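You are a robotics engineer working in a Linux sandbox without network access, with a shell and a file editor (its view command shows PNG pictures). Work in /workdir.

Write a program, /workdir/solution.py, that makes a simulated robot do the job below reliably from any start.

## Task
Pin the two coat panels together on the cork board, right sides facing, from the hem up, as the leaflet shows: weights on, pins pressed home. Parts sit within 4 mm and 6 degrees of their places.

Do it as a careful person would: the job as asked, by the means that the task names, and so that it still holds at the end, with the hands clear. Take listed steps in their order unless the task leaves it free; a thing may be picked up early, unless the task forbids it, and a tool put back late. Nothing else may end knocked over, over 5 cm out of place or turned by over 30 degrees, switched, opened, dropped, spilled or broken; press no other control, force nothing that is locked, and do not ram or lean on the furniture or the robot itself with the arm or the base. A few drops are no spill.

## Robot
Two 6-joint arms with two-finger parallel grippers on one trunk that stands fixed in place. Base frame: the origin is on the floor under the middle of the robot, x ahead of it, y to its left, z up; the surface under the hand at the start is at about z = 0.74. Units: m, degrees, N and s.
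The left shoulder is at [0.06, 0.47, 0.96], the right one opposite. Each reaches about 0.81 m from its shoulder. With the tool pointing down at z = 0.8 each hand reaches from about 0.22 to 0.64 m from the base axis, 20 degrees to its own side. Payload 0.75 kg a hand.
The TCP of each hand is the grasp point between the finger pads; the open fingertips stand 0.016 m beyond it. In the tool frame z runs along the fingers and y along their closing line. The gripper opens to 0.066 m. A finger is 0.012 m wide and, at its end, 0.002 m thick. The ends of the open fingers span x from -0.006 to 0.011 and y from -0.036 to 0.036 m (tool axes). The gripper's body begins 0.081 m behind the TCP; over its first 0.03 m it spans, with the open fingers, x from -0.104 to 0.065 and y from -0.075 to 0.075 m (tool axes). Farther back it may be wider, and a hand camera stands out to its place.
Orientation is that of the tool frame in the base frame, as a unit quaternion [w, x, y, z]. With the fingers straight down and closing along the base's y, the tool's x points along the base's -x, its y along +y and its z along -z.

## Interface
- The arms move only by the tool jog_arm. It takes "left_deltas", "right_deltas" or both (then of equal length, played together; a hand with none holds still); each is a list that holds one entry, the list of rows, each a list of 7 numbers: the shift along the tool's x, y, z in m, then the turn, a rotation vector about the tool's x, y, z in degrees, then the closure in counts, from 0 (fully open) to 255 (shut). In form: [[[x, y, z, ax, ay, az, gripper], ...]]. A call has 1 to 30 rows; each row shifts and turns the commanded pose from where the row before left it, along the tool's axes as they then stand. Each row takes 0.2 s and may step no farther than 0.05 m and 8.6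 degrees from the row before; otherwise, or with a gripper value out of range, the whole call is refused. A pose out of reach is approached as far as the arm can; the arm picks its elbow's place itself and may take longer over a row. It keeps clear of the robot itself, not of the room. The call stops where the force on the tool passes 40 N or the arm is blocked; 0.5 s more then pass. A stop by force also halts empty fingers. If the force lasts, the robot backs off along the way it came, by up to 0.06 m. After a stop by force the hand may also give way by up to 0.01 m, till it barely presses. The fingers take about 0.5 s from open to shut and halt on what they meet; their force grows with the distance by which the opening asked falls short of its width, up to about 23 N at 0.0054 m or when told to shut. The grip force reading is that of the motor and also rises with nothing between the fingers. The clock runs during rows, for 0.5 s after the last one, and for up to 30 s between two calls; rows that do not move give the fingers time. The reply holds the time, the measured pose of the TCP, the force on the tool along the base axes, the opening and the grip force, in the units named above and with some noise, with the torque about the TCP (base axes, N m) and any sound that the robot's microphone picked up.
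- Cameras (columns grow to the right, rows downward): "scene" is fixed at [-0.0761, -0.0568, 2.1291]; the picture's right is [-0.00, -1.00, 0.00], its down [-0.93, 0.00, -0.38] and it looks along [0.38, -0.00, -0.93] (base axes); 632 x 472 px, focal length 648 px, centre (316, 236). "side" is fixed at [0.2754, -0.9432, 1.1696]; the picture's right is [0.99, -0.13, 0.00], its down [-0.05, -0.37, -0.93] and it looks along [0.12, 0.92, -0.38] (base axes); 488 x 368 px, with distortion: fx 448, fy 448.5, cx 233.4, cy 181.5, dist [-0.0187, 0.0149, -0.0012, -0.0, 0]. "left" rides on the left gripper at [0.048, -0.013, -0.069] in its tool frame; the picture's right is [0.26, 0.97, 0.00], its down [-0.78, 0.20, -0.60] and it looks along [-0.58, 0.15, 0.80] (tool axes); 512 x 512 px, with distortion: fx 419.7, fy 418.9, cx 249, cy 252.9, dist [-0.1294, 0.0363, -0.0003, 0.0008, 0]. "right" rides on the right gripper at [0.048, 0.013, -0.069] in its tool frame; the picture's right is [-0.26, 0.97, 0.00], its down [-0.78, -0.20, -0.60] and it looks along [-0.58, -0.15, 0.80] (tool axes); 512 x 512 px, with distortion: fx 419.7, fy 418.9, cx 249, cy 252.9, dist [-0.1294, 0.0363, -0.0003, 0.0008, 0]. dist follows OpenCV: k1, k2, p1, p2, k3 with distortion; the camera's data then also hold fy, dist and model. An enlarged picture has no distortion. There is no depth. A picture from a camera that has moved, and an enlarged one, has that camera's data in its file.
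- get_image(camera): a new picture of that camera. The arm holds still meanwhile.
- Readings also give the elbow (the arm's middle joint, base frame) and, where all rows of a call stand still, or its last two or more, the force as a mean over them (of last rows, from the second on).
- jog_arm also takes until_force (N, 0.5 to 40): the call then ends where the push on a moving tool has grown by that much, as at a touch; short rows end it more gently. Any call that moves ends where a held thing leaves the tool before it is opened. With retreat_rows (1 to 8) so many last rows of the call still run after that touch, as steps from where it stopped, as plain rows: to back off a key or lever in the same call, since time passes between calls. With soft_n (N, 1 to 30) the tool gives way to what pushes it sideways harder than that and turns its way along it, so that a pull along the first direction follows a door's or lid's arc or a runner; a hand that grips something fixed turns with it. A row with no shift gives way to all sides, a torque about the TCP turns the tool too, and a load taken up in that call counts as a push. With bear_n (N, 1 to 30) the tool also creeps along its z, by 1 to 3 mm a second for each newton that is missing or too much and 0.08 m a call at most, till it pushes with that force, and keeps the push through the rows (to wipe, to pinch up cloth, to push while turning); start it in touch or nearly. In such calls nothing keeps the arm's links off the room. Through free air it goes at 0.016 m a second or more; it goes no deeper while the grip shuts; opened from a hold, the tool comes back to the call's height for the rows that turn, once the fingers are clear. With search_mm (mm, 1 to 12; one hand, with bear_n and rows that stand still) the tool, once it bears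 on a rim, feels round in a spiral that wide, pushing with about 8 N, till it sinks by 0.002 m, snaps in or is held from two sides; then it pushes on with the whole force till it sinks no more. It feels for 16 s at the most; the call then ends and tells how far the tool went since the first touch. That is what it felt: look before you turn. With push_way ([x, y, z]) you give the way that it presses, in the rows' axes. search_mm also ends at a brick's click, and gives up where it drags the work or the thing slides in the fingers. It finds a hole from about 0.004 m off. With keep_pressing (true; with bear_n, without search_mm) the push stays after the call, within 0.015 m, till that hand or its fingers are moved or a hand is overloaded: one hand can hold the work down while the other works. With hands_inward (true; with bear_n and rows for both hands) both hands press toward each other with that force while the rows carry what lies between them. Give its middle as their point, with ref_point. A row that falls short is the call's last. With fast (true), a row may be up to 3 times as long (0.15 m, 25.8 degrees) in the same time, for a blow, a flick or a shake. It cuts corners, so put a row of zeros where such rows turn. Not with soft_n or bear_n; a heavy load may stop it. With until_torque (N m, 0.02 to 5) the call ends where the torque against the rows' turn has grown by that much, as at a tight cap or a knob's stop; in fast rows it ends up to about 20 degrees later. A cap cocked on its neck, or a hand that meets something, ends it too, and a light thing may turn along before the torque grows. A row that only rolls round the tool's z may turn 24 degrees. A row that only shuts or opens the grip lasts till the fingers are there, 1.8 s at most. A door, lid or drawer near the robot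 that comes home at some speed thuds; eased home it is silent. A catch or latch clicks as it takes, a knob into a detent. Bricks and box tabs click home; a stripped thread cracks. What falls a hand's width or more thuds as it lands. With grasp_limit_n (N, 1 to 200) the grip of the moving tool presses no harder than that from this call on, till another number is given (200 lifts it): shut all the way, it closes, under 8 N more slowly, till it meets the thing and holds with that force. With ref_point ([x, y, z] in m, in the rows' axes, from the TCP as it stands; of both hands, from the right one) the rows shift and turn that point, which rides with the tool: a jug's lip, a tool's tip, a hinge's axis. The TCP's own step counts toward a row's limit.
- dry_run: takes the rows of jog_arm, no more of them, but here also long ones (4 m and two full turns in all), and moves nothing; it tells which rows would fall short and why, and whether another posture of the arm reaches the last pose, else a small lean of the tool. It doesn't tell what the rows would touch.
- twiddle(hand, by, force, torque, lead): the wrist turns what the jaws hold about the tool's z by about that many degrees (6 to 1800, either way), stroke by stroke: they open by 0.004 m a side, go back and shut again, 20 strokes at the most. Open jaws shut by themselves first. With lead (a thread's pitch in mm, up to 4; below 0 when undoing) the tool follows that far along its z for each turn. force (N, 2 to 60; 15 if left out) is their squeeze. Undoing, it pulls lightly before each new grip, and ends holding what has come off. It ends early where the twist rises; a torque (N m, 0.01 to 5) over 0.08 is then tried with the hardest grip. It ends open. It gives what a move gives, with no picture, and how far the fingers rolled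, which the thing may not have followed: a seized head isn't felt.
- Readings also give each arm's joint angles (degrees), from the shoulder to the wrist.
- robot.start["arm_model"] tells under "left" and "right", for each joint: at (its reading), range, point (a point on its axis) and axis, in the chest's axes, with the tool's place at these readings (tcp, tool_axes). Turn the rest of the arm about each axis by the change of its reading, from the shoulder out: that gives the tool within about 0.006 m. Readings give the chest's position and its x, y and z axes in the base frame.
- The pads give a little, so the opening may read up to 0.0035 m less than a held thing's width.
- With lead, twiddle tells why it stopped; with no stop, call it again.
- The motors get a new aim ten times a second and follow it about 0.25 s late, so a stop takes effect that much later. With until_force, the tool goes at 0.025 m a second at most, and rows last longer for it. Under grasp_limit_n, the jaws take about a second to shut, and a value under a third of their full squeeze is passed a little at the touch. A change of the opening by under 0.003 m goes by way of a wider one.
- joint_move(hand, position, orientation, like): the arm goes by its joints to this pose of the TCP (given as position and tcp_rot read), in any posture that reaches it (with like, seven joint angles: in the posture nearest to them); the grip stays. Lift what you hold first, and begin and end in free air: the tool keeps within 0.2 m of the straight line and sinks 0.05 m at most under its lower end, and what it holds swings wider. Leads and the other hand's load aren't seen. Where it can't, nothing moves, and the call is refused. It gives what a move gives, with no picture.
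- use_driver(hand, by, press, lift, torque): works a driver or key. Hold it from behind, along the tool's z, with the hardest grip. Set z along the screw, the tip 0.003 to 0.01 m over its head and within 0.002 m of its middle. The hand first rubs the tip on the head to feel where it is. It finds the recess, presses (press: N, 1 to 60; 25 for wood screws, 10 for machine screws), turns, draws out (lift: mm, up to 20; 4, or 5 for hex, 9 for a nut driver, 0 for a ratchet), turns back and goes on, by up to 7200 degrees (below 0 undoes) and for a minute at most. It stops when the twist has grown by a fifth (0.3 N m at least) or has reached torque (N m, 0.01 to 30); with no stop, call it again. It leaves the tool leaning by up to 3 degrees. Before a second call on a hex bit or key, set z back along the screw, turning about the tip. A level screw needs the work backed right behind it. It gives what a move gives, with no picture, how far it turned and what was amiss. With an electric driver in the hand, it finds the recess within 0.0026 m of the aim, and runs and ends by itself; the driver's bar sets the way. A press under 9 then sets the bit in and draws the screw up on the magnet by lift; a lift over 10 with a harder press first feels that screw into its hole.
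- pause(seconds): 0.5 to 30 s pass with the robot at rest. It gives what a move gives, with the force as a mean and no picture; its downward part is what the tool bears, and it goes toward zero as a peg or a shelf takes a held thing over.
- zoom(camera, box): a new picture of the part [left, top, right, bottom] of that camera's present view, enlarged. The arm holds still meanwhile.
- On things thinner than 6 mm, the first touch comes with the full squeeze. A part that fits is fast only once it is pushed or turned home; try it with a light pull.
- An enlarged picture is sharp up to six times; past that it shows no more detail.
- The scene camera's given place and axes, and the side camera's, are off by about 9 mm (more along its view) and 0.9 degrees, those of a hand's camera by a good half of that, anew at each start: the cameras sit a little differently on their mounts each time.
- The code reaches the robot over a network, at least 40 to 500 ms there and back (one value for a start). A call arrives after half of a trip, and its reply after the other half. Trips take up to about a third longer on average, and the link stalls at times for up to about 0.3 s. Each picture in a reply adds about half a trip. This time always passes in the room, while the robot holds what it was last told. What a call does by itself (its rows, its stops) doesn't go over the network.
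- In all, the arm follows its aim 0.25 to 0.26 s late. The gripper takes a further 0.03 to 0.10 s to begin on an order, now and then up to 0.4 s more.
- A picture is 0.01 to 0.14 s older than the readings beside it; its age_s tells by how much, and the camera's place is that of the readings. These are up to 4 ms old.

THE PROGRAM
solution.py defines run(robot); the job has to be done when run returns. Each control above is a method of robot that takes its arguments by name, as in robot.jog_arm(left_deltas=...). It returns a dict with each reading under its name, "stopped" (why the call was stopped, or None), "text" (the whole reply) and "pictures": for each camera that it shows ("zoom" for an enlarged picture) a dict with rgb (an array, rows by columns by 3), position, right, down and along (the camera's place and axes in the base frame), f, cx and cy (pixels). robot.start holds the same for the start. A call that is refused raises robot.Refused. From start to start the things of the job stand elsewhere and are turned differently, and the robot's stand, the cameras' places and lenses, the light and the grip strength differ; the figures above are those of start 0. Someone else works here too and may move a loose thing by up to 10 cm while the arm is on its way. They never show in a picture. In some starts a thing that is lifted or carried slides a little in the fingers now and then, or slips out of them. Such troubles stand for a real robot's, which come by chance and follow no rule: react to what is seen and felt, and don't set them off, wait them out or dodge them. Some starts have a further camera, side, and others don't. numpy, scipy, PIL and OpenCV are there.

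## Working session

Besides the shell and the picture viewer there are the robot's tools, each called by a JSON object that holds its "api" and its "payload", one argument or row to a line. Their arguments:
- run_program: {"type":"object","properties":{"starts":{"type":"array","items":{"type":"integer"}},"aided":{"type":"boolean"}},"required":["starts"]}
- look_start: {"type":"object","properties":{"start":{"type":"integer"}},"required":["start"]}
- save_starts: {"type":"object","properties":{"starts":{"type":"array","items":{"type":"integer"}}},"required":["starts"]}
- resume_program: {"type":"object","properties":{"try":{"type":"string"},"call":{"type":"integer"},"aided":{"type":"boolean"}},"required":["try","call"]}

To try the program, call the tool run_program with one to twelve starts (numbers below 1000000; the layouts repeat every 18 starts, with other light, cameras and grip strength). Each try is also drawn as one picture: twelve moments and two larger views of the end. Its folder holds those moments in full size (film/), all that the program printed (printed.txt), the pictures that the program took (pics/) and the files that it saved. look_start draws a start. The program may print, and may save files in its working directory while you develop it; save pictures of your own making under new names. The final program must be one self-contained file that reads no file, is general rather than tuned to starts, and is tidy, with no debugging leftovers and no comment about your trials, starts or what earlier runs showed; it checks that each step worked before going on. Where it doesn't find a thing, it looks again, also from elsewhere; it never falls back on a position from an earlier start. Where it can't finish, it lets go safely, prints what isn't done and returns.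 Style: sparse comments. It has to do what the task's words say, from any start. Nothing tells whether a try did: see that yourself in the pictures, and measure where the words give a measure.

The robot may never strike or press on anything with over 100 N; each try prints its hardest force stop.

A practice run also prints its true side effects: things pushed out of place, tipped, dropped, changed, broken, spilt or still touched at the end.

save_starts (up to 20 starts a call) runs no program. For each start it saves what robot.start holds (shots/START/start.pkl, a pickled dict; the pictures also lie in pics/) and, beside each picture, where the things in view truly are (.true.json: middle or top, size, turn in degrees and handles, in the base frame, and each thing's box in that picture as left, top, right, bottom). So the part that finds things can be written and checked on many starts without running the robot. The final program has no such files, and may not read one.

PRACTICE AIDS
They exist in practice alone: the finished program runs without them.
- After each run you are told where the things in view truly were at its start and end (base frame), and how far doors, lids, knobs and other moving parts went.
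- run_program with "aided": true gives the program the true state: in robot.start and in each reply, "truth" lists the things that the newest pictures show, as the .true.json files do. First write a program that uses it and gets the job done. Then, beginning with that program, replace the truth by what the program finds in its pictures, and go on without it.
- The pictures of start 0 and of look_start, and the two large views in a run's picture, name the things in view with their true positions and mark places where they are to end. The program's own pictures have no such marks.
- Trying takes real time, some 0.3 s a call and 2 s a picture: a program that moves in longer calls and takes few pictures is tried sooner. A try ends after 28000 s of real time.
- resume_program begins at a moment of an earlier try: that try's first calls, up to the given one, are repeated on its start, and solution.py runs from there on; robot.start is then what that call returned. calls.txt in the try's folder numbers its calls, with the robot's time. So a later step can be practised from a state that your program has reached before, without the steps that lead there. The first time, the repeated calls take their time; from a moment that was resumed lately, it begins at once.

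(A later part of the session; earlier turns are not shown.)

View /workdir/tmp/m.png

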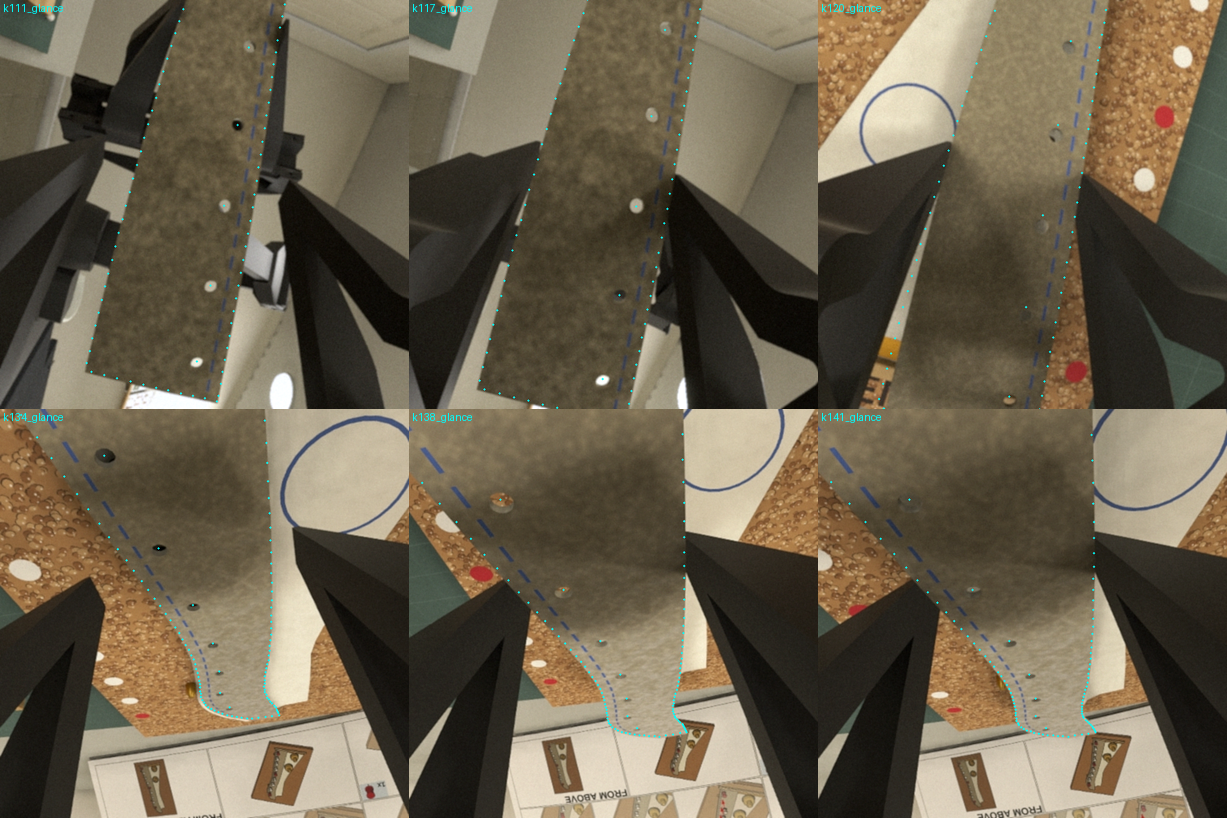

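```bash
cd /workdir && wc -l src/* && cat src/a_geom.py src/b_kit.py
```

```text
   265 src/a_geom.py
    57 src/b_kit.py
   379 src/c_arm.py
   373 src/d_vision.py
    73 src/dbg.py
    67 src/e_room.py
   238 src/e_turned.py
   163 src/f_job.py
   242 src/g_panels.py
   355 src/h_things.py
   203 src/i_pins.py
  2415 total
"""Pins two coat panels together on the cork board, following the leaflet."""
from contextlib import suppress
from functools import cached_property, partial
from itertools import product

import cv2
import numpy as np
from scipy import ndimage
from scipy.optimize import linprog
from scipy.spatial.transform import Rotation

X, Y, Z = np.eye(3)
DOWN = np.diag([-1.0, 1.0, -1.0])


# ---------------------------------------------------------------- geometry

def mm(*values):
    return np.array(values, float) / 1000


def norm(v):
    return np.linalg.norm(v, axis=-1)


def unit(v):
    return v / np.maximum(norm(v), 1e-12)[..., None]


def wrap(degrees):
    return (degrees + 180) % 360 - 180


def heading(v):
    return np.degrees(np.arctan2(v[1], v[0]))


def angle(a, b):
    return np.degrees(np.arccos(np.clip(unit(a) @ unit(b), -1, 1)))


def spin(vector):
    return cv2.Rodrigues(np.array(vector, float))[0]


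def turn_of(matrix):
    return Rotation.from_matrix(matrix[:3, :3]).as_rotvec()


def rot(axis, degrees):
    return spin(np.radians(degrees) * axis)


def swing(a, b):
    """The shortest rotation that takes direction a to direction b."""
    return rot(unit(np.cross(a, b)), angle(a, b))


def frame(position=(0, 0, 0), rotation=np.eye(3)):
    pose = np.eye(4)
    pose[:3, :3], pose[:3, 3] = rotation, position
    return pose


def inv(pose):
    return frame(-pose[:3, :3].T @ pose[:3, 3], pose[:3, :3].T)


def apply(pose, points):
    return np.asarray(points, float) @ pose[:3, :3].T + pose[:3, 3]


def shifted(pose, by):
    return frame(pose[:3, 3] + by, pose[:3, :3])


def twisted(pose, twist):
    return frame(pose[:3, 3] + twist[:3], spin(twist[3:]) @ pose[:3, :3])


def twist_between(a, b):
    return np.r_[b[:3, 3] - a[:3, 3], turn_of(b[:3, :3] @ a[:3, :3].T)]


def placing(point, at, rotation):
    """The pose with this rotation that puts its own point at a given place."""
    return frame(at - rotation @ point, rotation)


def lean(yaw, tilt=0):
    """Tool axes with the fingers tilted from the vertical toward the heading yaw."""
    return rot(Z, yaw) @ rot(Y, -tilt) @ DOWN


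def lift(points, z=0.0):
    points = np.asarray(points, float)
    return np.concatenate([points[..., :2], np.broadcast_to(z, points.shape[:-1])[..., None]], -1)


def crossing(eye, point, other_eye, other_point):
    """The place on one line of sight that comes nearest to another."""
    ray, other = unit(point - eye), unit(other_point - other_eye)
    parallax = np.cross(other, ray)
    return point + ray * (parallax @ np.cross(other, other_point - point)) / (parallax @ parallax + 0.03)


def cheapest(options, what):
    """The option with the lowest finite cost, which comes first in each."""
    best = min(options, key=lambda option: option[0], default=(np.inf,))
    if not np.isfinite(best[0]):
        raise Failure(f"there is no way to {what}")
    log('   cheapest', what, best[0])  # DBG
    return best[1:]


def ranked(options):
    return sorted((option for option in options if np.isfinite(option[0])), key=lambda option: option[0])


def rectangle(x0, x1, y0, y1):
    return np.array([[x0, y0], [x1, y0], [x1, y1], [x0, y1]], float)


def walk(polygon, step):
    """Points along an anticlockwise polygon, with their outward normals."""
    edges = np.roll(polygon, -1, 0) - polygon
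    ends = np.cumsum(norm(edges))
    s = np.arange(step / 2, ends[-1], step)
    i = np.searchsorted(ends, s)
    along = unit(edges)[i]
    points = polygon[i] + edges[i] - along * (ends[i] - s)[:, None]
    return lift(points), lift(np.c_[along[:, 1], -along[:, 0]])


def outside(polygon, points):
    """Signed distance of points from a polygon, positive outside."""
    contour = (polygon * 1000).astype(np.float32)
    return np.array([-cv2.pointPolygonTest(contour, (float(p[0] * 1000), float(p[1] * 1000)), True)
                     for p in np.atleast_2d(points)]) / 1000


# ---------------------------------------------------------------- pictures

class View:
    """A picture with its lens; pose is the best estimate of where the camera was."""

    def __init__(self, picture, gains=np.ones(3)):
        self.rgb = np.minimum(picture["rgb"] * gains, 255 * gains.min()).astype(np.float32)
        self.soft = blur(self.rgb, 0.8)
        self.size = np.array(self.rgb.shape[1::-1])
        self.f = np.array([picture["f"], picture.get("fy", picture["f"])], float)
        self.c = np.array([picture["cx"], picture["cy"]], float) - 0.5
        self.dist = np.array(picture.get("dist", np.zeros(5)), float)
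        u, _, vt = np.linalg.svd(np.c_[picture["right"], picture["down"], picture["along"]])
        self.given = frame(picture["position"], u @ vt)
        self.pose = self.given
        self.hidden = []
        self.grains = {}

    def bend(self, xy):
        k1, k2, p1, p2, k3 = self.dist
        x, y = xy[..., 0], xy[..., 1]
        r2 = np.minimum(x * x + y * y, 1.5)
        k = 1 + r2 * (k1 + r2 * (k2 + r2 * k3))
        return np.stack([x * k + 2 * p1 * x * y + p2 * (r2 + 2 * x * x),
                         y * k + p1 * (r2 + 2 * y * y) + 2 * p2 * x * y], -1)

    def project(self, points, pose=None):
        local = apply(inv(self.pose if pose is None else pose), points)
        xy = np.clip(local[..., :2] / np.maximum(local[..., 2:], 1e-6), -4, 4)
        return (self.bend(xy) if self.dist.any() else xy) * self.f + self.c

    def rays(self, pixels):
        seen = xy = (np.asarray(pixels, float) - self.c) / self.f
        for _ in range(8 if self.dist.any() else 0):
            xy = xy + seen - self.bend(xy)
        return unit(lift(xy, 1.0)) @ self.pose[:3, :3].T

    def ground(self, pixels, z):
        rays, eye = self.rays(pixels), self.pose[:3, 3]
        return eye + rays * ((z - eye[2]) / rays[..., 2:])

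    def shows(self, pixels, margin=2):
        return ((pixels >= margin) & (pixels <= self.size - 1 - margin)).all(-1)

    @cached_property
    def mask(self):
        mask = np.ones(self.rgb.shape[:2], np.float32)
        for piece in self.hidden:
            cv2.fillConvexPoly(mask, cv2.convexHull(self.project(piece).round().astype(np.int32)), 0)
        return cv2.erode(mask, np.ones((7, 7)))

    def clear(self, pixels):
        """Whether pixels lie in the picture and are not covered by the robot."""
        return self.shows(pixels) & (sample(self.mask, pixels) > 0.5)

    def grain(self, sigma):
        level = max(round(3 * np.log2(sigma)), -1)
        if level not in self.grains:
            self.grains[level] = grain(self.rgb, 2 ** (level / 3))
        return self.grains[level]

    def pixel_size(self, points):
        return norm(points - self.pose[:3, 3]) / self.f[0]


def zoom_box(view, pixels, least):
    low, high = pixels.min(0), pixels.max(0)
    size = view.size * np.clip(((high - low) / view.size).max(), least / view.size[0], 0.98)
    corner = np.clip((low + high - size) / 2, 0, view.size - size)
    return [*corner, *(corner + size)]


def sample(image, pixels):
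    flat = np.asarray(pixels, np.float32).reshape(-1, pixels.shape[-2], 2)
    values = cv2.remap(image, flat, None, cv2.INTER_LINEAR, borderMode=cv2.BORDER_REPLICATE)
    return values.reshape(pixels.shape[:-1] + image.shape[2:])


def blur(image, sigma):
    return cv2.GaussianBlur(image, (0, 0), sigma)


def greenness(rgb):
    return (rgb[..., 1] - rgb[..., 0]) / (rgb[..., 1] + rgb[..., 0] + 10)


def greenest(rgb):
    """The colour of the greenest large patch of a picture."""
    colours = blur(np.asarray(rgb, np.float32), 2)[::4, ::4]
    green = greenness(colours)
    return np.median(colours[green > np.percentile(green, 98) - 0.035], 0)


def grain(rgb, sigma):
    """The direction of edges as a double-angle vector, whose length nears 1 where they are clear."""
    level = np.log(blur(rgb, sigma) + 30)
    a, b = (cv2.Sobel(level, -1, *order) * sigma / 8 for order in ((1, 0), (0, 1)))
    power = (a * a + b * b).sum(2, keepdims=True)
    return np.dstack([(a * a - b * b).sum(2), 2 * (a * b).sum(2)]) / (power + 0.04 * np.sqrt(power) + 2e-4)


def doubled(directions):
    a, b = np.moveaxis(unit(directions), -1, 0)
    return np.stack([a * a - b * b, 2 * a * b], -1).astype(np.float32)


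def peaks(profiles):
    """Sub-sample place and height of the maximum of each row."""
    i = profiles[:, 1:-1].argmax(1) + 1
    a, b, c = (profiles[np.arange(len(i)), i + k] for k in (-1, 0, 1))
    return i + np.clip((a - c) / (2 * np.minimum(a - 2 * b + c, -1e-9)), -1, 1), b


def fit(residuals, x, sigma, centre=0.0, rounds=6, scale=2.0):
    """Robust Gauss-Newton with a Gaussian prior. Returns the fit, its residuals and covariance."""
    x, sigma = np.array(x, float), np.asarray(sigma, float)
    for k in range(rounds):
        r = residuals(x)
        jacobian = np.array([(residuals(x + step * 1e-4) - r) / 1e-4 for step in np.diag(sigma)]).T
        width = max(scale, 3 * np.median(abs(r))) if len(r) and k < rounds - 2 else scale
        weighted = jacobian.T / (1 + (r / width) ** 2)
        covariance = np.linalg.inv(weighted @ jacobian + np.eye(len(x)))
        x = x - sigma * (covariance @ (weighted @ r + (x - centre) / sigma))
    return x, residuals(x), covariance * np.outer(sigma, sigma)


# ---------------------------------------------------------------- the kit
# The working frame lies on the mat's middle, x from hem to neck. The board's frame lies on its
# cork; a panel's frame is the board's once the panel is in place, at half its thickness.

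MAT_ABOVE_FLOOR, TABLE, CORK, THICK = 0.749, -0.009, 0.016, 0.002
MAT, MAT_COLOUR = rectangle(-0.18, 0.18, -0.44, 0.44), np.array([72.5, 85, 72.5])
WORK_AREA = MAT[0] - 0.05, MAT[2] + (0.08, 0.06)
WIDER_AREA = MAT[0] - (0.15, 0.17), MAT[2] + 0.17
LEAFLET = rectangle(0.21, 0.6, -0.21, 0.33)
GRID = 0.02
BLOCK, BLOCK_TOP = rectangle(-0.13, 0.11, -0.3755, -0.2955), 0.015
RESTS, REST_TOP = [rectangle(x - 0.006, x + 0.006, *y) for x in (-0.075, 0.075)
                   for y in ((-0.225, -0.155), (0.178, 0.245))], 0.014
STAGES = mm((0, -200), (0, -160), (-130, -190), (-135, -130), (-30, -130), (0, -250), (0, 160), (-135, 135))
BOARD = rectangle(-0.165, 0.165, -0.095, 0.095)
RAIL, RAIL_TOP = rectangle(-0.1465, -0.1405, -0.07, 0.07), 0.008
STOPS, STOP_RADIUS = mm((-112, -63.3), (68, -43)), 0.003
HOLES = np.c_[np.linspace(-0.1258, 0.1122, 9),
              mm(-50.7, -46.2, -41.6, -36.7, -31.5, -27.8, -27.7, -30.1, -26.2), np.zeros(9)]
HOLE_RADIUS = 0.00208
DOTS = HOLES * X - 0.0826 * Y
RINGS = mm((-114.8, 25.2, 0), (-51.8, 16.2, 0))
PIN_COLOURS = ["red", "white", "white", "white", "red", "white", "white", "white", "red"]

HEM_BAND, GYRATION = -0.132, 0.085
SEAM_EDGE = [(-140, -64.2), (-120, -60.8), (-66, -52.4), (-8, -42.5), (8, -40.2), (21, -38.8),
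             (34, -38), (45, -38.1), (66, -39.3), (83, -41.2), (93, -41.3), (101, -40.4),
             (109, -38.4), (116, -35.6), (123, -32), (128.3, -28.5), (133.3, -24.5), (146, -11.8)]
WIDE = mm(*SEAM_EDGE, (146, 2), (128, 6), (120, 14), (118, 30), (79, 25.6), (46, 20.6), (33, 20.8),
          (16.6, 22.8), (-8.4, 28.2), (-51.6, 40), (-89, 50.8), (-140, 66.2))
NARROW = mm(*SEAM_EDGE, (146, 8.1), (125, 4.3), (103.4, -2.1), (91, -3.9), (81, -4.5), (61, -4.3),
            (48, -3.3), (23, -3.1), (-7, -3.9), (-46.6, -5.9), (-140, -11.7))


def circle(centre, radius, count=12):
    a = np.arange(count) * 2 * np.pi / count
    return np.asarray(centre)[:2] + radius * np.c_[np.cos(a), np.sin(a)]


def rims(centres, radius, count):
    """Points on circles, with normals toward their middles."""
    points = np.concatenate([lift(circle(c, radius, count)) for c in centres])
    return points, np.tile(-lift(circle((0, 0), 1, count)), (len(centres), 1))


class Failure(Exception):
    """A step that could not be done."""


class Surprise(Failure):
    """A thing that lies otherwise than it seemed from afar."""


class Miss(Failure):
    """A pin that did not enter its hole."""
```

```bash
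cd /workdir && cat src/g_panels.py
```

```text
    def misplacement(self, panel):
        """How far the panel's holes have to move."""
        return apply(self.board @ panel.seat, HOLES) - apply(panel.pose, HOLES)

    def locate_panel(self, views, panel):
        room, best = self.room(panel, self.narrow, *self.placed, *self.loose), (None, 0.45)
        enough = 0.75 - 0.02 * len(self.placed)
        for guesses in ([panel.pose] * (panel.pose is not None), None):
            for pose in find_panel(views, panel) if guesses is None else guesses:
                for _ in range(2):
                    pose, share = retrace(views, panel.outline, room.resting(panel, pose), ON_TABLE, enough)
                log(panel.name, share, show(inv(self.board @ panel.seat) @ pose))  # DBG
                best = max(best, (pose, share), key=lambda found: found[1])
                if share > enough:
                    panel.pose = pose
                    return
        panel.pose = best[0]
        if panel.pose is None:
            raise Failure(f"the {panel.name} is not in sight")

    def check_panels(self, panels):
        """Looks at the board and at panels from above."""
        self.only()
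        views = self.overhead.look(np.concatenate([apply(self.board, DOTS), *(p.corners(0.01) for p in panels)]))
        self.locate_board(views)
        for panel in panels[::-1]:
            self.locate_panel(views, panel)

    def glance(self, view, panel, sigma):
        """Corrects a panel's pose with a picture from a hand."""
        case('glance', [view], self.room(), panel, sigma)  # DBG
        pose, share = retrace([view], panel.outline, panel.pose, sigma)
        log('glance', share, show(inv(panel.pose) @ pose))  # DBG
        overlay(view, apply(pose, np.r_[walk(panel.polygon, .005)[0], HOLES]), 'glance')  # DBG
        if share < 0.4:
            raise Failure(f"the {panel.name} is not where it was")
        panel.pose = pose

    def picks(self, arm, panel, depths):
        """Ways to pick a panel up, best first: (cost, place, width, tool pose on it)."""
        room, options = self.room(panel), []
        for depth in depths:
            for cost, x, width, hold in panel.grasps(np.sign(panel.pose[2, 2]), depth):
                cost += arm.access(panel.pose @ hold, RISE)[0] + (depths[0] - depth) / 0.003
                if np.isfinite(cost):
                    cost += crowding(room, panel.pose @ hold, min(width + 0.01, FULL_OPENING))
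                    options.append((cost, x, width, hold))
        return ranked(options)

    def laying(self, arm, panel, hold):
        """(cost, pose) of the place nearest to its seat where a held panel can be laid down."""
        places = [(y, self.board @ shifted(panel.seat, y * Y)) for y in mm(0, 8, 16, 24, 32, 42)]
        return min(((y / 0.01 + arm.access(place @ hold, RISE)[0], place) for y, place in places),
                   key=lambda option: option[0])

    def clasp(self, arm, panel, width, hold):
        """Closes a hand on a panel's edges."""
        arm.glide(panel.pose @ hold, step=0.004)
        armstate(arm, panel.pose @ hold)  # DBG
        if abs(arm.grip(width - 0.008, 4) - width) > 0.004:
            raise Failure(f"the {arm.name} hand missed the {panel.name}")
        hold = inv(panel.pose) @ arm.pose
        arm.load = apply(inv(hold), walk(panel.polygon, 0.02)[0])
        return hold

    def in_hand(self, arm, panel, hold):
        """Checks how a panel sits in the hand."""
        view = arm.photo()
        panel.pose = arm.pose @ inv(hold)
        self.glance(view, panel, (0.003, 0.002, 0.002, 0.03, 0.05, 0.03))
        return inv(panel.pose) @ arm.pose

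    def grip_panel(self, arm, panel, width, hold):
        self.only(arm)
        arm.grip(min(width + 0.01, FULL_OPENING))
        self.approach(arm, panel.pose @ hold)
        arm.glide(shifted(panel.pose @ hold, 0.014 * Z))
        self.glance(arm.photo(), panel, (0.002, 0.002, 0.0005, 0.005, 0.005, 0.02))
        hold = self.clasp(arm, panel, width, hold)
        arm.berth = arm.pose
        return hold

    def take_panel(self, arm, panel, width, hold):
        hold = self.grip_panel(arm, panel, width, hold)
        arm.glide(shifted(arm.pose, RISE), step=0.008)
        return self.in_hand(arm, panel, hold)

    def leave_panel(self, arm, panel, hold, place):
        """Slides a held panel to a place, till its hem meets the rail, and lets go."""
        goal = aim = place @ shifted(hold, OVERRUN)
        for _ in range(3):
            arm.glide(aim, step=0.002, free=False)
            armstate(arm, goal)  # DBG
            panel.pose = arm.pose @ inv(hold)
            if (apply(inv(place) @ panel.pose, HOLES) - HOLES < OVERRUN / 2 + mm(0.3, 1, 9)).all():
                break
            aim = twisted(aim, 0.5 * twist_between(arm.pose, goal) * (1, 1, 0, 0, 0, 1))
        log('   let go at', show(inv(place) @ panel.pose))  # DBG
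        arm.rest()
        self.let_go(arm, 0.012)

    def put_panel(self, arm, panel, hold):
        place, = cheapest([self.laying(arm, panel, hold)], f"lay the {panel.name} down")
        beside = place @ frame(mm(3.5, 3.5, 0))
        self.approach(arm, beside @ hold, panel)
        arm.glide(shifted(beside @ hold, 0.02 * Z))
        hold = self.in_hand(arm, panel, hold)
        tips = apply(place @ hold, hand_points(arm.opening)[0])
        up = Z * max(place[2, 3] - THICK / 2 - tips[:, 2].min(), 0)
        arm.glide(shifted(beside @ hold, up), step=0.004, free=False)
        armstate(arm, shifted(beside @ hold, up))  # DBG
        self.leave_panel(arm, panel, hold, shifted(place, up))

    def carry_panel(self, panel):
        options = [(cost + self.laying(arm, panel, hold)[0], arm, width, hold)
                   for arm in self.arms for cost, _, width, hold in self.picks(arm, panel, mm(5, 1.3))]
        arm, width, hold = cheapest(options, f"carry the {panel.name}")
        log('carry', arm.name, width, show(hold))  # DBG
        self.put_panel(arm, panel, self.take_panel(arm, panel, width, hold))

    def shift_panel(self, panel):
        """Slides a panel to its seat by its edges, if a hand can get hold of them."""
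        seat = self.board @ panel.seat
        for _, arm, width, hold in ranked((cost + arm.access(seat @ hold, RISE)[0], arm, width, hold) for arm in self.arms
                                          for cost, _, width, hold in self.picks(arm, panel, mm(1))):
            log('shift', arm.name, width, show(hold))  # DBG
            self.leave_panel(arm, panel, self.grip_panel(arm, panel, width, hold), seat)
            return True
        return False

    def meeting(self, giver, taker, held, wanted):
        """(cost, pose) of the best place in the air to pass a panel from hand to hand."""
        middle = (giver.stand[:3, 3] + taker.stand[:3, 3]) / 2
        poses = [frame(middle + (ahead, 0, 0), rot(Z, yaw) @ rot(X, 90 * giver.side))
                 for ahead in (0.32, 0.37, 0.42) for yaw in (-15, 0, 15)]
        return min(((giver.access(pose @ held, -0.03 * pose[:3, 2])[0] + taker.access(pose @ wanted, 0.03 * pose[:3, 2])[0],
                     pose) for pose in poses), key=lambda option: option[0])

    def turn_panel(self, panel):
        """Turns a panel over by passing it from hand to hand, and lays it down."""
        options = []
        for giver, taker in (self.arms, self.arms[::-1]):
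            first = self.picks(giver, panel, mm(8, 1.3))[:20]
            second = ranked((cost + self.laying(taker, panel, hold)[0], x, width, hold)
                            for cost, x, width, hold in panel.grasps(1, 0.0045) if first)
            pairs = ranked((a[0] + b[0], a[2:], b[2:]) for a in first for b in second if abs(a[1] - b[1]) > 0.035)
            for cost, a, b in pairs[:20]:
                effort, pose = self.meeting(giver, taker, a[1], b[1])
                options.append((cost + effort, giver, taker, a, b, pose))
        giver, taker, first, (width, hold), pose = cheapest(options, f"turn the {panel.name} over")
        log('turn', giver.name, show(first[1]), show(hold), show(pose))  # DBG
        held, across = self.take_panel(giver, panel, *first), pose[:3, 2]
        taker.grip(min(width + 0.016, FULL_OPENING))
        self.approach(giver, pose @ held, panel, rise=-0.01 * across)
        giver.glide(pose @ held)
        self.approach(taker, pose @ hold, panel, rise=0.09 * across)
        held = self.in_hand(giver, panel, held)
        taker.glide(panel.pose @ shifted(hold, 0.014 * Z))
        self.glance(taker.photo(), panel, (0.002, 0.002, 0.002, 0.02, 0.02, 0.02))
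        hold = self.clasp(taker, panel, width, hold)
        taker.berth = self.laying(taker, panel, hold)[1] @ shifted(hold, mm(4, 4, 2))
        giver.release(FULL_OPENING)
        giver.glide(shifted(giver.pose, -0.08 * across))
        self.park(giver)
        self.put_panel(taker, panel, self.in_hand(taker, panel, hold))

    def pushes(self, panel):
        """Pushes on the panel's edge, best first: (error left, point, direction, distance)."""
        holes, middle = apply(panel.pose, HOLES), apply(panel.pose, panel.centre)
        wanted, options = lift(self.misplacement(panel) + self.board[:3, :3] @ OVERRUN / 3).ravel(), []
        points, normals = walk(panel.polygon, 0.006)
        straight = (np.roll(normals, 1, 0) * np.roll(normals, -1, 0)).sum(1) > 0.9
        for point, normal in zip(apply(panel.pose, points[straight]), normals[straight] @ panel.pose[:3, :3].T):
            for slant in (-20, -10, 0, 10, 20):
                way = rot(Z, slant) @ unit(lift(-normal))
                turning = np.cross(point - middle, way)[2] / GYRATION ** 2 * Z
                effect = (way + np.cross(turning, holes - middle)).ravel()
                amount = min(effect @ wanted / (effect @ effect), 0.045, 0.15 / max(norm(turning), 1e-6))
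                if amount > 0:
                    stroke = amount * (way + np.cross(turning, point - middle))
                    options.append((norm(wanted - amount * effect) / norm(wanted), point, unit(stroke), norm(stroke), normal))
        return ranked(options)

    def push_panel(self, panel):
        """Nudges a panel toward its seat with the shut fingertips, if there is a push that helps."""
        room, options = self.room(panel), []
        for left, point, way, distance, normal in self.pushes(panel)[:80]:
            if left > 0.7 or options and 10 * left + 0.5 > options[0][0]:
                break
            for arm, tilt, turn in product(self.arms, (0, 25, 40, 50), (-30, 0, 30)):
                pose = reaching(point, lean(arm.bearing(point) + turn, tilt), THICK / 2)
                toe = apply(pose, FINGER_END) - point
                low, high = (min(toe[toe[:, 2] < height], key=normal.dot) for height in (0, THICK / 2))
                pose = shifted(pose, -lift(low + high) / 2)
                start, end = shifted(pose, -0.005 * way), shifted(pose, distance * way)
                cost = 10 * left + ((low - high) @ normal / 0.001) ** 2 + max(arm.access(p, RISE)[0] for p in (start, end))
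                if np.isfinite(cost):
                    cost += max(crowding(room, p, 0) for p in (start, end))
                    options = ranked(options + [(cost, arm, start, end, way)])
        if not options:
            return False
        _, arm, start, end, way = options[0]
        log('push', arm.name, apply(start, TIP) * 1000, apply(end, TIP) * 1000, angle(end[:3, 2], -Z))  # DBG
        self.only(arm)
        arm.grip(0)
        self.approach(arm, start)
        arm.glide(shifted(start, -0.003 * Z), step=0.008, free=False)
        armstate(arm, start)  # DBG
        aim = shifted(end, -0.003 * Z)
        for _ in range(4):
            arm.glide(aim, step=0.003, free=False)
            armstate(arm, end)  # DBG
            short = (apply(end, TIP) - apply(arm.pose, TIP)) @ way
            if short < 0.0003:
                break
            aim = shifted(aim, min(short, 0.001) * way)
        arm.glide(shifted(end, 0.006 * Z - 0.004 * way), shifted(end, RISE - 0.004 * way))
        panel.pose = shifted(panel.pose, (end - start)[:3, 3] - 0.005 * way)
        return True

    def arrange(self, panels, tolerances, first_hole=0):
        """Brings panels to their seats, looking after each move; returns how far off their holes remain."""
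        def error(panel):
            return norm(self.misplacement(panel)[first_hole:]).max()

        for tolerance in tolerances:
            for _, panel in ranked((-error(panel), panel) for panel in panels if error(panel) > tolerance):
                astray = error(panel) > 0.055 or abs(self.misplacement(panel)[:, 2]).max() > 0.0025
                if panel.pose[2, 2] < 0 and not self.placed:
                    self.turn_panel(panel)
                elif astray and not self.placed:
                    self.carry_panel(panel)
                elif not (self.push_panel(panel) or self.shift_panel(panel)):
                    continue
                self.check_panels(panels)
                break
        return max(map(error, panels))

    def lay_panel(self, index):
        if self.arrange(self.panels[:index + 1], mm(3, 0.9, 0.9, 1, 1.1, 1.2, 1.4, 1.6, 1.8)) > 0.0025:
            raise Failure(f"the {self.panels[index].name} does not come to its place")
```

```bash
cd /workdir && cat src/c_arm.py
```

```text
# ---------------------------------------------------------------- arms

UPPER_ARM, FOREARM, HAND, CRANK = 0.30595, 0.2999, 0.1997, 11.25
LOW = np.array([-170, -95, 20, -170, -100, -172.0])
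HIGH = np.array([170, 69.5, 160, 170, 123, 172.0])
SLOW_STEP = np.array([4, 2, 3, 7, 7, 7])
RUN_UP = np.array([0.2, 0.5, 0.2, 0.6, 0.6, 0.6])
STIFFNESS = np.array([4.6, 4.6, 4.6, 0.8, 0.8, 0.8])
FULL_OPENING = 0.0661
TIP = mm(3.5, 0, 16.3)
TIP_CORNERS = mm((-1.5, 0, 16.3), (8.5, 0, 16.3))
FINGER_END = np.array([corner + back * np.array([spread, 0, -1]) + side * (0.0015 + 0.29 * back) * Y
                       for corner, spread in zip(TIP_CORNERS, (-0.22, 0.22))
                       for back in np.arange(0, 0.005, 0.0003) for side in (-1, 1)]
                      + [point + side * 0.0015 * Y for point in np.linspace(*TIP_CORNERS, 30) for side in (-1, 1)])
BENCH_EDGE, BENCH_TOP = 0.135, -0.12


def chain(q):
    """Tool pose, joint places and joint axes, seen from the shoulder."""
    waist = rot(Z, q[0])
    elbow = waist @ rot(Y, q[1] + CRANK)[:, 2] * UPPER_ARM
    forearm = waist @ rot(Y, q[1] + q[2]) @ rot(Z, q[3])
    wrist = elbow + forearm[:, 2] * FOREARM
    tool = forearm @ rot(Y, q[4]) @ rot(Z, q[5])
    places = np.array([np.zeros(3), np.zeros(3), elbow, wrist, wrist, wrist])
    axes = np.array([Z, waist[:, 1], waist[:, 1], forearm[:, 2], forearm[:, 1], tool[:, 2]])
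    return frame(wrist + tool[:, 2] * HAND, tool), places, axes


def jacobian(q, point=np.zeros(3)):
    pose, places, axes = chain(q)
    return pose, np.r_[np.cross(axes, apply(pose, point) - places).T, axes.T]


def joints_near(q, pose, rounds=5, damping=0.004):
    """Damped inverse kinematics, which keeps the wrist calm where its axes line up."""
    weights = np.array([1, 1, 1, 0.1, 0.1, 0.1])
    for _ in range(rounds):
        at, j = jacobian(q)
        j = j * weights[:, None]
        error = twist_between(at, pose) * weights
        q = q + np.degrees(np.linalg.solve(j.T @ j + damping ** 2 * np.eye(6), j.T @ error))
    return q


def postures(pose):
    """The elbow-up joint angles within range that give this pose."""
    wrist = pose[:3, 3] - pose[:3, 2] * HAND
    d = norm(wrist)
    if not 0.1 < d < UPPER_ARM + FOREARM:
        return []
    bend = np.degrees(np.arccos((d * d - UPPER_ARM ** 2 - FOREARM ** 2) / (2 * UPPER_ARM * FOREARM)))
    upper = angle(wrist, Z) - np.degrees(np.arccos((d * d + UPPER_ARM ** 2 - FOREARM ** 2) / (2 * d * UPPER_ARM)))
    m = (rot(Z, heading(wrist)) @ rot(Y, upper + bend)).T @ pose[:3, :3]
    q = np.array([heading(wrist), upper - CRANK, bend + CRANK,
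                  heading(m[:, 2]), angle(m[:, 2], Z), heading((-m[2, 0], m[2, 1]))])
    flipped = wrap(q * (1, 1, 1, 1, -1, 1) + (0, 0, 0, 180, 0, 180))
    return [p for p in (q, flipped) if (p > LOW).all() and (p < HIGH).all()]


def strain(q):
    """Grows toward the joints' limits and toward a stretched arm."""
    room = np.minimum(q - LOW, HIGH - q)
    if room.min() < 0:
        return np.inf
    tight = np.maximum(1 - room / (20, 8, 20, 20, 15, 15), 0)
    return 2 * tight @ tight + 1 / (room.min() + 0.01) + (q[3] / 120) ** 2 + (q[5] / 400) ** 2


def hand_points(opening):
    """Points on the outside of the fingers, and on the rest of the hand."""
    backs = mm(0, 3, 6, 10, 14, 19, 24, 30, 38, 48, 60, 70)
    fingers = [(x, side * (opening / 2 + y), 0.0163 - back)
               for back, bulge in zip(backs, np.interp(backs, mm(10, 19), mm(0, 1.5))) for side in (-1, 1)
               for x in 0.0035 + (0.005 + 0.26 * back + bulge) * np.arange(-1, 2)
               for y in (0.02 * back, min(0.0015 + 0.29 * back + bulge, 0.021))]
    camera = [(x, y, z) for x, z in mm((55, -64), (60, -71), (65, -78)) for y in mm(-24, -12, 0, 12, 24)]
    rail = [(x, y, z) for x in mm(-24, 24) for y in np.linspace(-0.075, 0.075, 11) for z in mm(-72, -100)]
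    mount = [(x, y, z) for x, z in mm((-65, -110), (-85, -102), (-102, -95), (-107, -106), (-112, -117), (-100, -135))
             for y in mm(-23, -12, 0, 12, 23)]
    wrist = [(x, y, z) for x in mm(-30, 30) for y in mm(-35, 35) for z in mm(-130, -170, -220)]
    return np.array(fingers), np.array(camera + rail + mount + wrist)


def reaching(point, rotation, depth, back=0.003):
    """The tool pose with the fingers' ends at a point, their lowest corner depth below it."""
    pose = placing(TIP - back * Z, point, rotation)
    return shifted(pose, Z * (point[2] - depth - apply(pose, TIP_CORNERS)[:, 2].min()))


class Rig:
    """The robot and its newest readings."""

    def __init__(self, robot):
        self.robot = robot
        self.reading = robot.start
        self.snaps = 0
        self.mat_colours = {}

    def call(self, control, **arguments):
        reply = getattr(self.robot, control)(**arguments)
        if "clock" in reply:
            self.reading = reply
        heard = "".join(line for line in reply["text"].splitlines() if line.startswith("heard"))
        self.snaps += ("snap" in heard) - ("pop" in heard)
        return reply

    def picture(self, camera, box=None):
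        """A picture, balanced by the colour that the mat had in the camera's first ones."""
        colours = self.mat_colours.setdefault(camera, [])
        if box is None:
            picture = self.call("get_image", camera=camera)["pictures"][camera]
            colours.append(greenest(picture["rgb"]))
        else:
            picture = self.call("zoom", camera=camera, box=[int(round(v)) for v in box])["pictures"]["zoom"]
        return View(picture, MAT_COLOUR / np.maximum(np.median(colours[:9], 0), 1))


class Arm:
    """One arm, with its own calibration and with its joints' sag and friction compensated."""

    # stand (shift, turn), joint zeros, camera mount (shift, turn)
    DOUBT = np.r_[0.025, 0.025, 0.004, [0.004] * 3, 0.03, 0.015, 0.015, [0.05] * 3, [0.007] * 3, [0.007] * 3]

    def __init__(self, rig, name):
        self.rig, self.name = rig, name
        self.side = 1 if name == "left" else -1
        self.signs = np.array([-self.side, 1, 1, -self.side, 1, -self.side])
        start = rig.robot.start
        self.shoulder = frame(np.add(start["chest position"], start["arm_model"][name]["point"][1]))
        self.stand = self.shoulder
        self.lens = View(start["pictures"][name])
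        self.mount = inv(self.read_pose()) @ inv(self.shoulder) @ self.lens.given
        self.gaze = self.mount[:3, :3] @ unit(np.array([0, -0.3, 1]))
        self.learnt = np.zeros((2, 6))
        self.aim = self.read_pose()
        self.closure = 0
        self.load, self.berth = np.zeros((0, 3)), None
        self.bias, self.skew = np.zeros(3), np.zeros(3)
        self.cached = None, None
        self.forget()

    def forget(self):
        self.errors, self.spread, self.fixes = np.zeros(18), np.diag(self.DOUBT ** 2), []

    def read(self, what):
        return self.rig.reading[f"{self.name}_{what}"]

    def read_pose(self):
        rotation = Rotation.from_quat(np.roll(self.read("tcp_rot"), -1)).as_matrix()
        return inv(self.shoulder) @ frame(self.read("position"), rotation)

    @property
    def q(self):
        if self.cached[0] is not self.rig.reading:
            rounded = np.delete(self.read("joint angles"), 2) * self.signs
            self.cached = self.rig.reading, joints_near(rounded, self.read_pose(), 1, 0.08)
        return self.cached[1]

    @property
    def opening(self):
        return self.read("opening")

    @property
    def gripping(self):
        return self.opening > FULL_OPENING * (1 - self.closure / 255) + 0.002

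    @property
    def pose(self):
        return self.pose_at(self.q)

    @property
    def base(self):
        return twisted(self.stand, self.errors[:6])

    def pose_at(self, q, errors=None):
        errors = self.errors if errors is None else errors
        return twisted(self.stand, errors[:6]) @ chain(q + np.degrees(errors[6:12]))[0] @ frame(self.skew)

    def camera_at(self, q, errors=None):
        errors = self.errors if errors is None else errors
        return self.pose_at(q, errors) @ shifted(twisted(self.mount, errors[12:]), -self.skew)

    def from_shoulder(self, pose):
        return inv(self.base) @ pose @ frame(-self.skew)

    def bearing(self, point):
        return heading(point - self.stand[:3, 3])

    def solve(self, pose, near=None):
        """Joint angles for a pose, or None if it is out of reach."""
        options = [q - np.degrees(self.errors[6:12]) for q in postures(self.from_shoulder(pose))]
        if near is None:
            return min(options, key=lambda q: abs(q[3]) + 0.3 * abs(q[5]), default=None)
        return min(options, key=lambda q: norm(q - near), default=None)

    def follow(self, q, pose):
        zeros = np.degrees(self.errors[6:12])
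        return joints_near(q + zeros, self.from_shoulder(pose)) - zeros

    def access(self, pose, rise):
        """Strain of a straight approach to a pose, and the posture it starts from."""
        best = np.inf, None
        for q in postures(self.from_shoulder(pose)):
            q = q - np.degrees(self.errors[6:12])
            if abs(q[3]) < 125:
                above = self.follow(q, shifted(pose, rise))
                miss = twist_between(self.pose_at(above), shifted(pose, rise))
                cost = max(strain(q), strain(above)) + (abs(above - q).max() / 30) ** 2
                if norm(miss[:3]) < 0.003 and norm(miss[3:]) < 0.05 and cost < best[0]:
                    best = cost, above
        return best

    def line(self, q, goal, step):
        """Joint angles along the straight line from posture q to a pose."""
        start = self.pose_at(q)
        twist = twist_between(start, goal)
        count = int(max(norm(twist[:3]) / step, norm(twist[3:]) / min(0.1, 8 * step))) + 1
        path = []
        for k in range(1, count + 1):
            q = self.follow(q, twisted(start, twist * k / count))
            path.append(q)
        return path

    def photo(self, around=None, least=90):
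        """A picture from the hand, enlarged on the given points if there are any."""
        box = None
        if around is not None:
            box = zoom_box(self.lens, self.lens.project(around, self.camera_at(self.q)), least)
        view = self.rig.picture(self.name, box)
        q = joints_near(self.q, inv(self.shoulder) @ view.given @ inv(self.mount), 1, 0.08)
        self.cached = self.rig.reading, q
        view.pose, view.hidden = self.camera_at(q), self.silhouettes()[:2]
        return view

    def silhouettes(self):
        """Corners of convex pieces that cover the fingers, the hand and the arm."""
        q, pose = self.q, self.pose
        fingers, rest = hand_points(self.opening)
        pieces = [fingers[side * fingers[:, 1] >= 0] for side in (-1, 1)]
        pieces += [rest[:15], rest[15:59], rest[59:89], rest[89:]]
        joints = apply(self.base, chain(q + np.degrees(self.errors[6:12]))[1])
        ball = 0.055 * np.r_[np.eye(3), -np.eye(3)]
        return [apply(pose, p) for p in pieces] + [np.r_[joints[i] + ball, joints[i + 1] + ball] for i in (1, 2)]

    def calibrate(self, q, seen, covariance):
        """Takes in one sighting of the hand camera's true pose."""
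        floor = np.diag([0.00015] * 3 + [0.0005] * 3) ** 2
        self.fixes.append((q, seen, np.linalg.inv(np.linalg.cholesky(covariance + floor))))

        def residuals(errors):
            return np.concatenate([w @ twist_between(self.camera_at(at, errors), pose) for at, pose, w in self.fixes])

        self.errors, misfit, self.spread = fit(residuals, self.errors, self.DOUBT, rounds=4, scale=4)
        return misfit

    def doubt_at(self, q):
        """How far off the calibration may be in this posture, in m."""
        pose = self.camera_at(q)
        j = np.array([twist_between(pose, self.camera_at(q, self.errors + e * 1e-5)) for e in np.eye(18)]).T
        j = j * 1e5 * np.array([1, 1, 1, 0.1, 0.1, 0.1])[:, None]
        return np.sqrt(np.trace(j @ self.spread @ j.T))

    def lead(self, q, way):
        """What to add to the joints' aim so that they come to rest at q, moving this way."""
        pose, places, axes = chain(q)
        lever = (np.cross(pose[:3, 3] - 0.15 * pose[:3, 2] - places, -Z) * axes).sum(1)
        sag = lever * (0, 0, 0, 11, 11, 0)
        rising = np.array([0.18, 0.9 - 2.3 * lever[1], 0.28, 0.2, 0.23, 0.28]) + self.learnt[0]
        falling = np.array([-0.18, -0.45 - 4.85 * lever[1], -0.7, -0.2, -0.27, -0.28]) + self.learnt[1]
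        return (rising + falling) / 2 + way * (rising - falling) / 2 - sag

    def learn(self, goal, way, moved, gain):
        miss = np.clip(goal - self.q, -0.8, 0.8) * (abs(goal - self.q)[:3].max() < 1.5)
        if abs(goal[4]) < 15:
            miss[[3, 5]] = 0
        for row, sign in enumerate((1, -1)):
            self.learnt[row] += gain * miss * ((way * sign > 0.9) & moved)
        self.learnt = np.clip(self.learnt, -1.2, 1.2)

    def drive(self, aim, like):
        pose = self.shoulder @ aim
        try:
            if not self.rig.call("joint_move", hand=self.name, position=pose[:3, 3].tolist(),
                                 orientation=np.roll(Rotation.from_matrix(pose[:3, :3]).as_quat(), 1).tolist(),
                                 like=np.insert(like * self.signs, 2, 0).tolist())["stopped"]:
                self.aim = aim
                return
            log('   at', self.q, 'to', like, self.read('force'))  # DBG
            self.aim = self.read_pose()
        except self.rig.robot.Refused:
            pass
        start, end = joints_near(self.q, self.aim), joints_near(like, aim)
        arrived = self.send(np.linspace(start, end, 2 + int((abs(end - start) / SLOW_STEP).max()))[1:])
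        if not arrived or norm((self.read_pose() - aim)[:3, 3]) > 0.06:
            raise Failure(f"the {self.name} arm was stopped")

    def jump(self, q):
        """A move by the joints, through free air."""
        before = self.q
        way = np.tanh(10 * (q - before))
        aim = np.clip(q + self.lead(q, way), LOW - 2, HIGH + 0.3)
        self.drive(chain(aim)[0], aim)
        self.learn(q, way, abs(q - before) > 4, 0.2)

    def rest(self):
        """Unloads the joints' friction, so that the arm does not creep on."""
        self.send([self.q + self.lead(self.q, 0)])

    def poise(self, pose):
        """Comes to a pose with the joints that take the tool down already bearing that way."""
        q = self.follow(self.q, pose)
        step = self.follow(q, shifted(pose, -0.005 * Z)) - q
        way, needed = np.where(step < 0, -1, 1), abs(step) > 0.025
        back, there = q - way * RUN_UP + self.lead(q, -way), q + self.lead(q, way)
        above = there - way * RUN_UP * np.eye(6)[1]
        self.send([back, back, (back + above) / 2, above, above, (above + there) / 2, there,
                   q + self.lead(q, way * needed)])
        return way * needed

    def sink(self, poses, forces, way):
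        """Goes on down through poses, leaning on the tool with a vertical force at each."""
        aims, q = [], self.q
        for pose, force in zip(poses, forces):
            q = self.follow(q, pose)
            aims.append(q + self.lead(q, way) - jacobian(q, TIP)[1][2] * force / STIFFNESS)
        return self.send(aims + aims[-1:])

    def send(self, aims):
        """Plays aims for the joints as rows; tells whether they all ran."""
        rows = []
        for before, aim in zip([self.q, *aims], aims):
            start = self.aim
            twist = twist_between(start, chain(np.clip(aim, LOW - 2, HIGH + 0.3))[0])
            count = int(max(norm(twist[:3]) / 0.048, norm(twist[3:]) / 0.145, abs(aim - before)[3] / SLOW_STEP[3])) + 1
            for part in range(1, count + 1):
                pose = twisted(start, twist * part / count)
                step = inv(self.aim) @ pose
                rows.append([*step[:3, 3].tolist(), *np.degrees(turn_of(step)).tolist(), self.closure])
                self.aim = pose
        return self.play(rows)

    def play(self, rows):
        for first in range(0, len(rows), 30):
            if self.rig.call("jog_arm", **{f"{self.name}_deltas": [rows[first:first + 30]]})["stopped"]:
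                self.aim = self.read_pose()
                return False
        return True

    def glide(self, *goals, step=0.012, free=True):
        """Straight moves through poses, ending with the joints' friction unloaded."""
        aims, q, way = [], self.q, np.zeros(6)
        for goal in goals:
            path = self.line(q, goal, step)
            for ahead in path:
                turned = np.clip((ahead - q) * len(path) / 0.04, -1, 1) ** 3
                if len(path) > 1 and abs(turned - way)[:3].max() > 0.7:
                    aims.append(q + self.lead(q, 0.9 * turned))
                q, way = ahead, turned
                aims.append(q + self.lead(q, way))
        done = self.send(aims + [aims[-1], q + self.lead(q, 0)])
        if done and free:
            self.learn(q, way, True, 0.25)
        return done

    def grip(self, opening, rows=1):
        shares = np.linspace(self.opening, np.clip(opening, 0, FULL_OPENING), rows + 1)[1:] / FULL_OPENING
        closures = [round(255 * (1 - share)) for share in np.clip(shares, 0, 1).tolist()]
        if closures[-1] != self.closure:
            self.closure = closures[-1]
            self.play([[0] * 6 + [closure] for closure in closures])
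        return self.opening

    def release(self, slack):
        self.grip(self.opening + slack, 4)
        self.load, self.berth = self.load[:0], None
```

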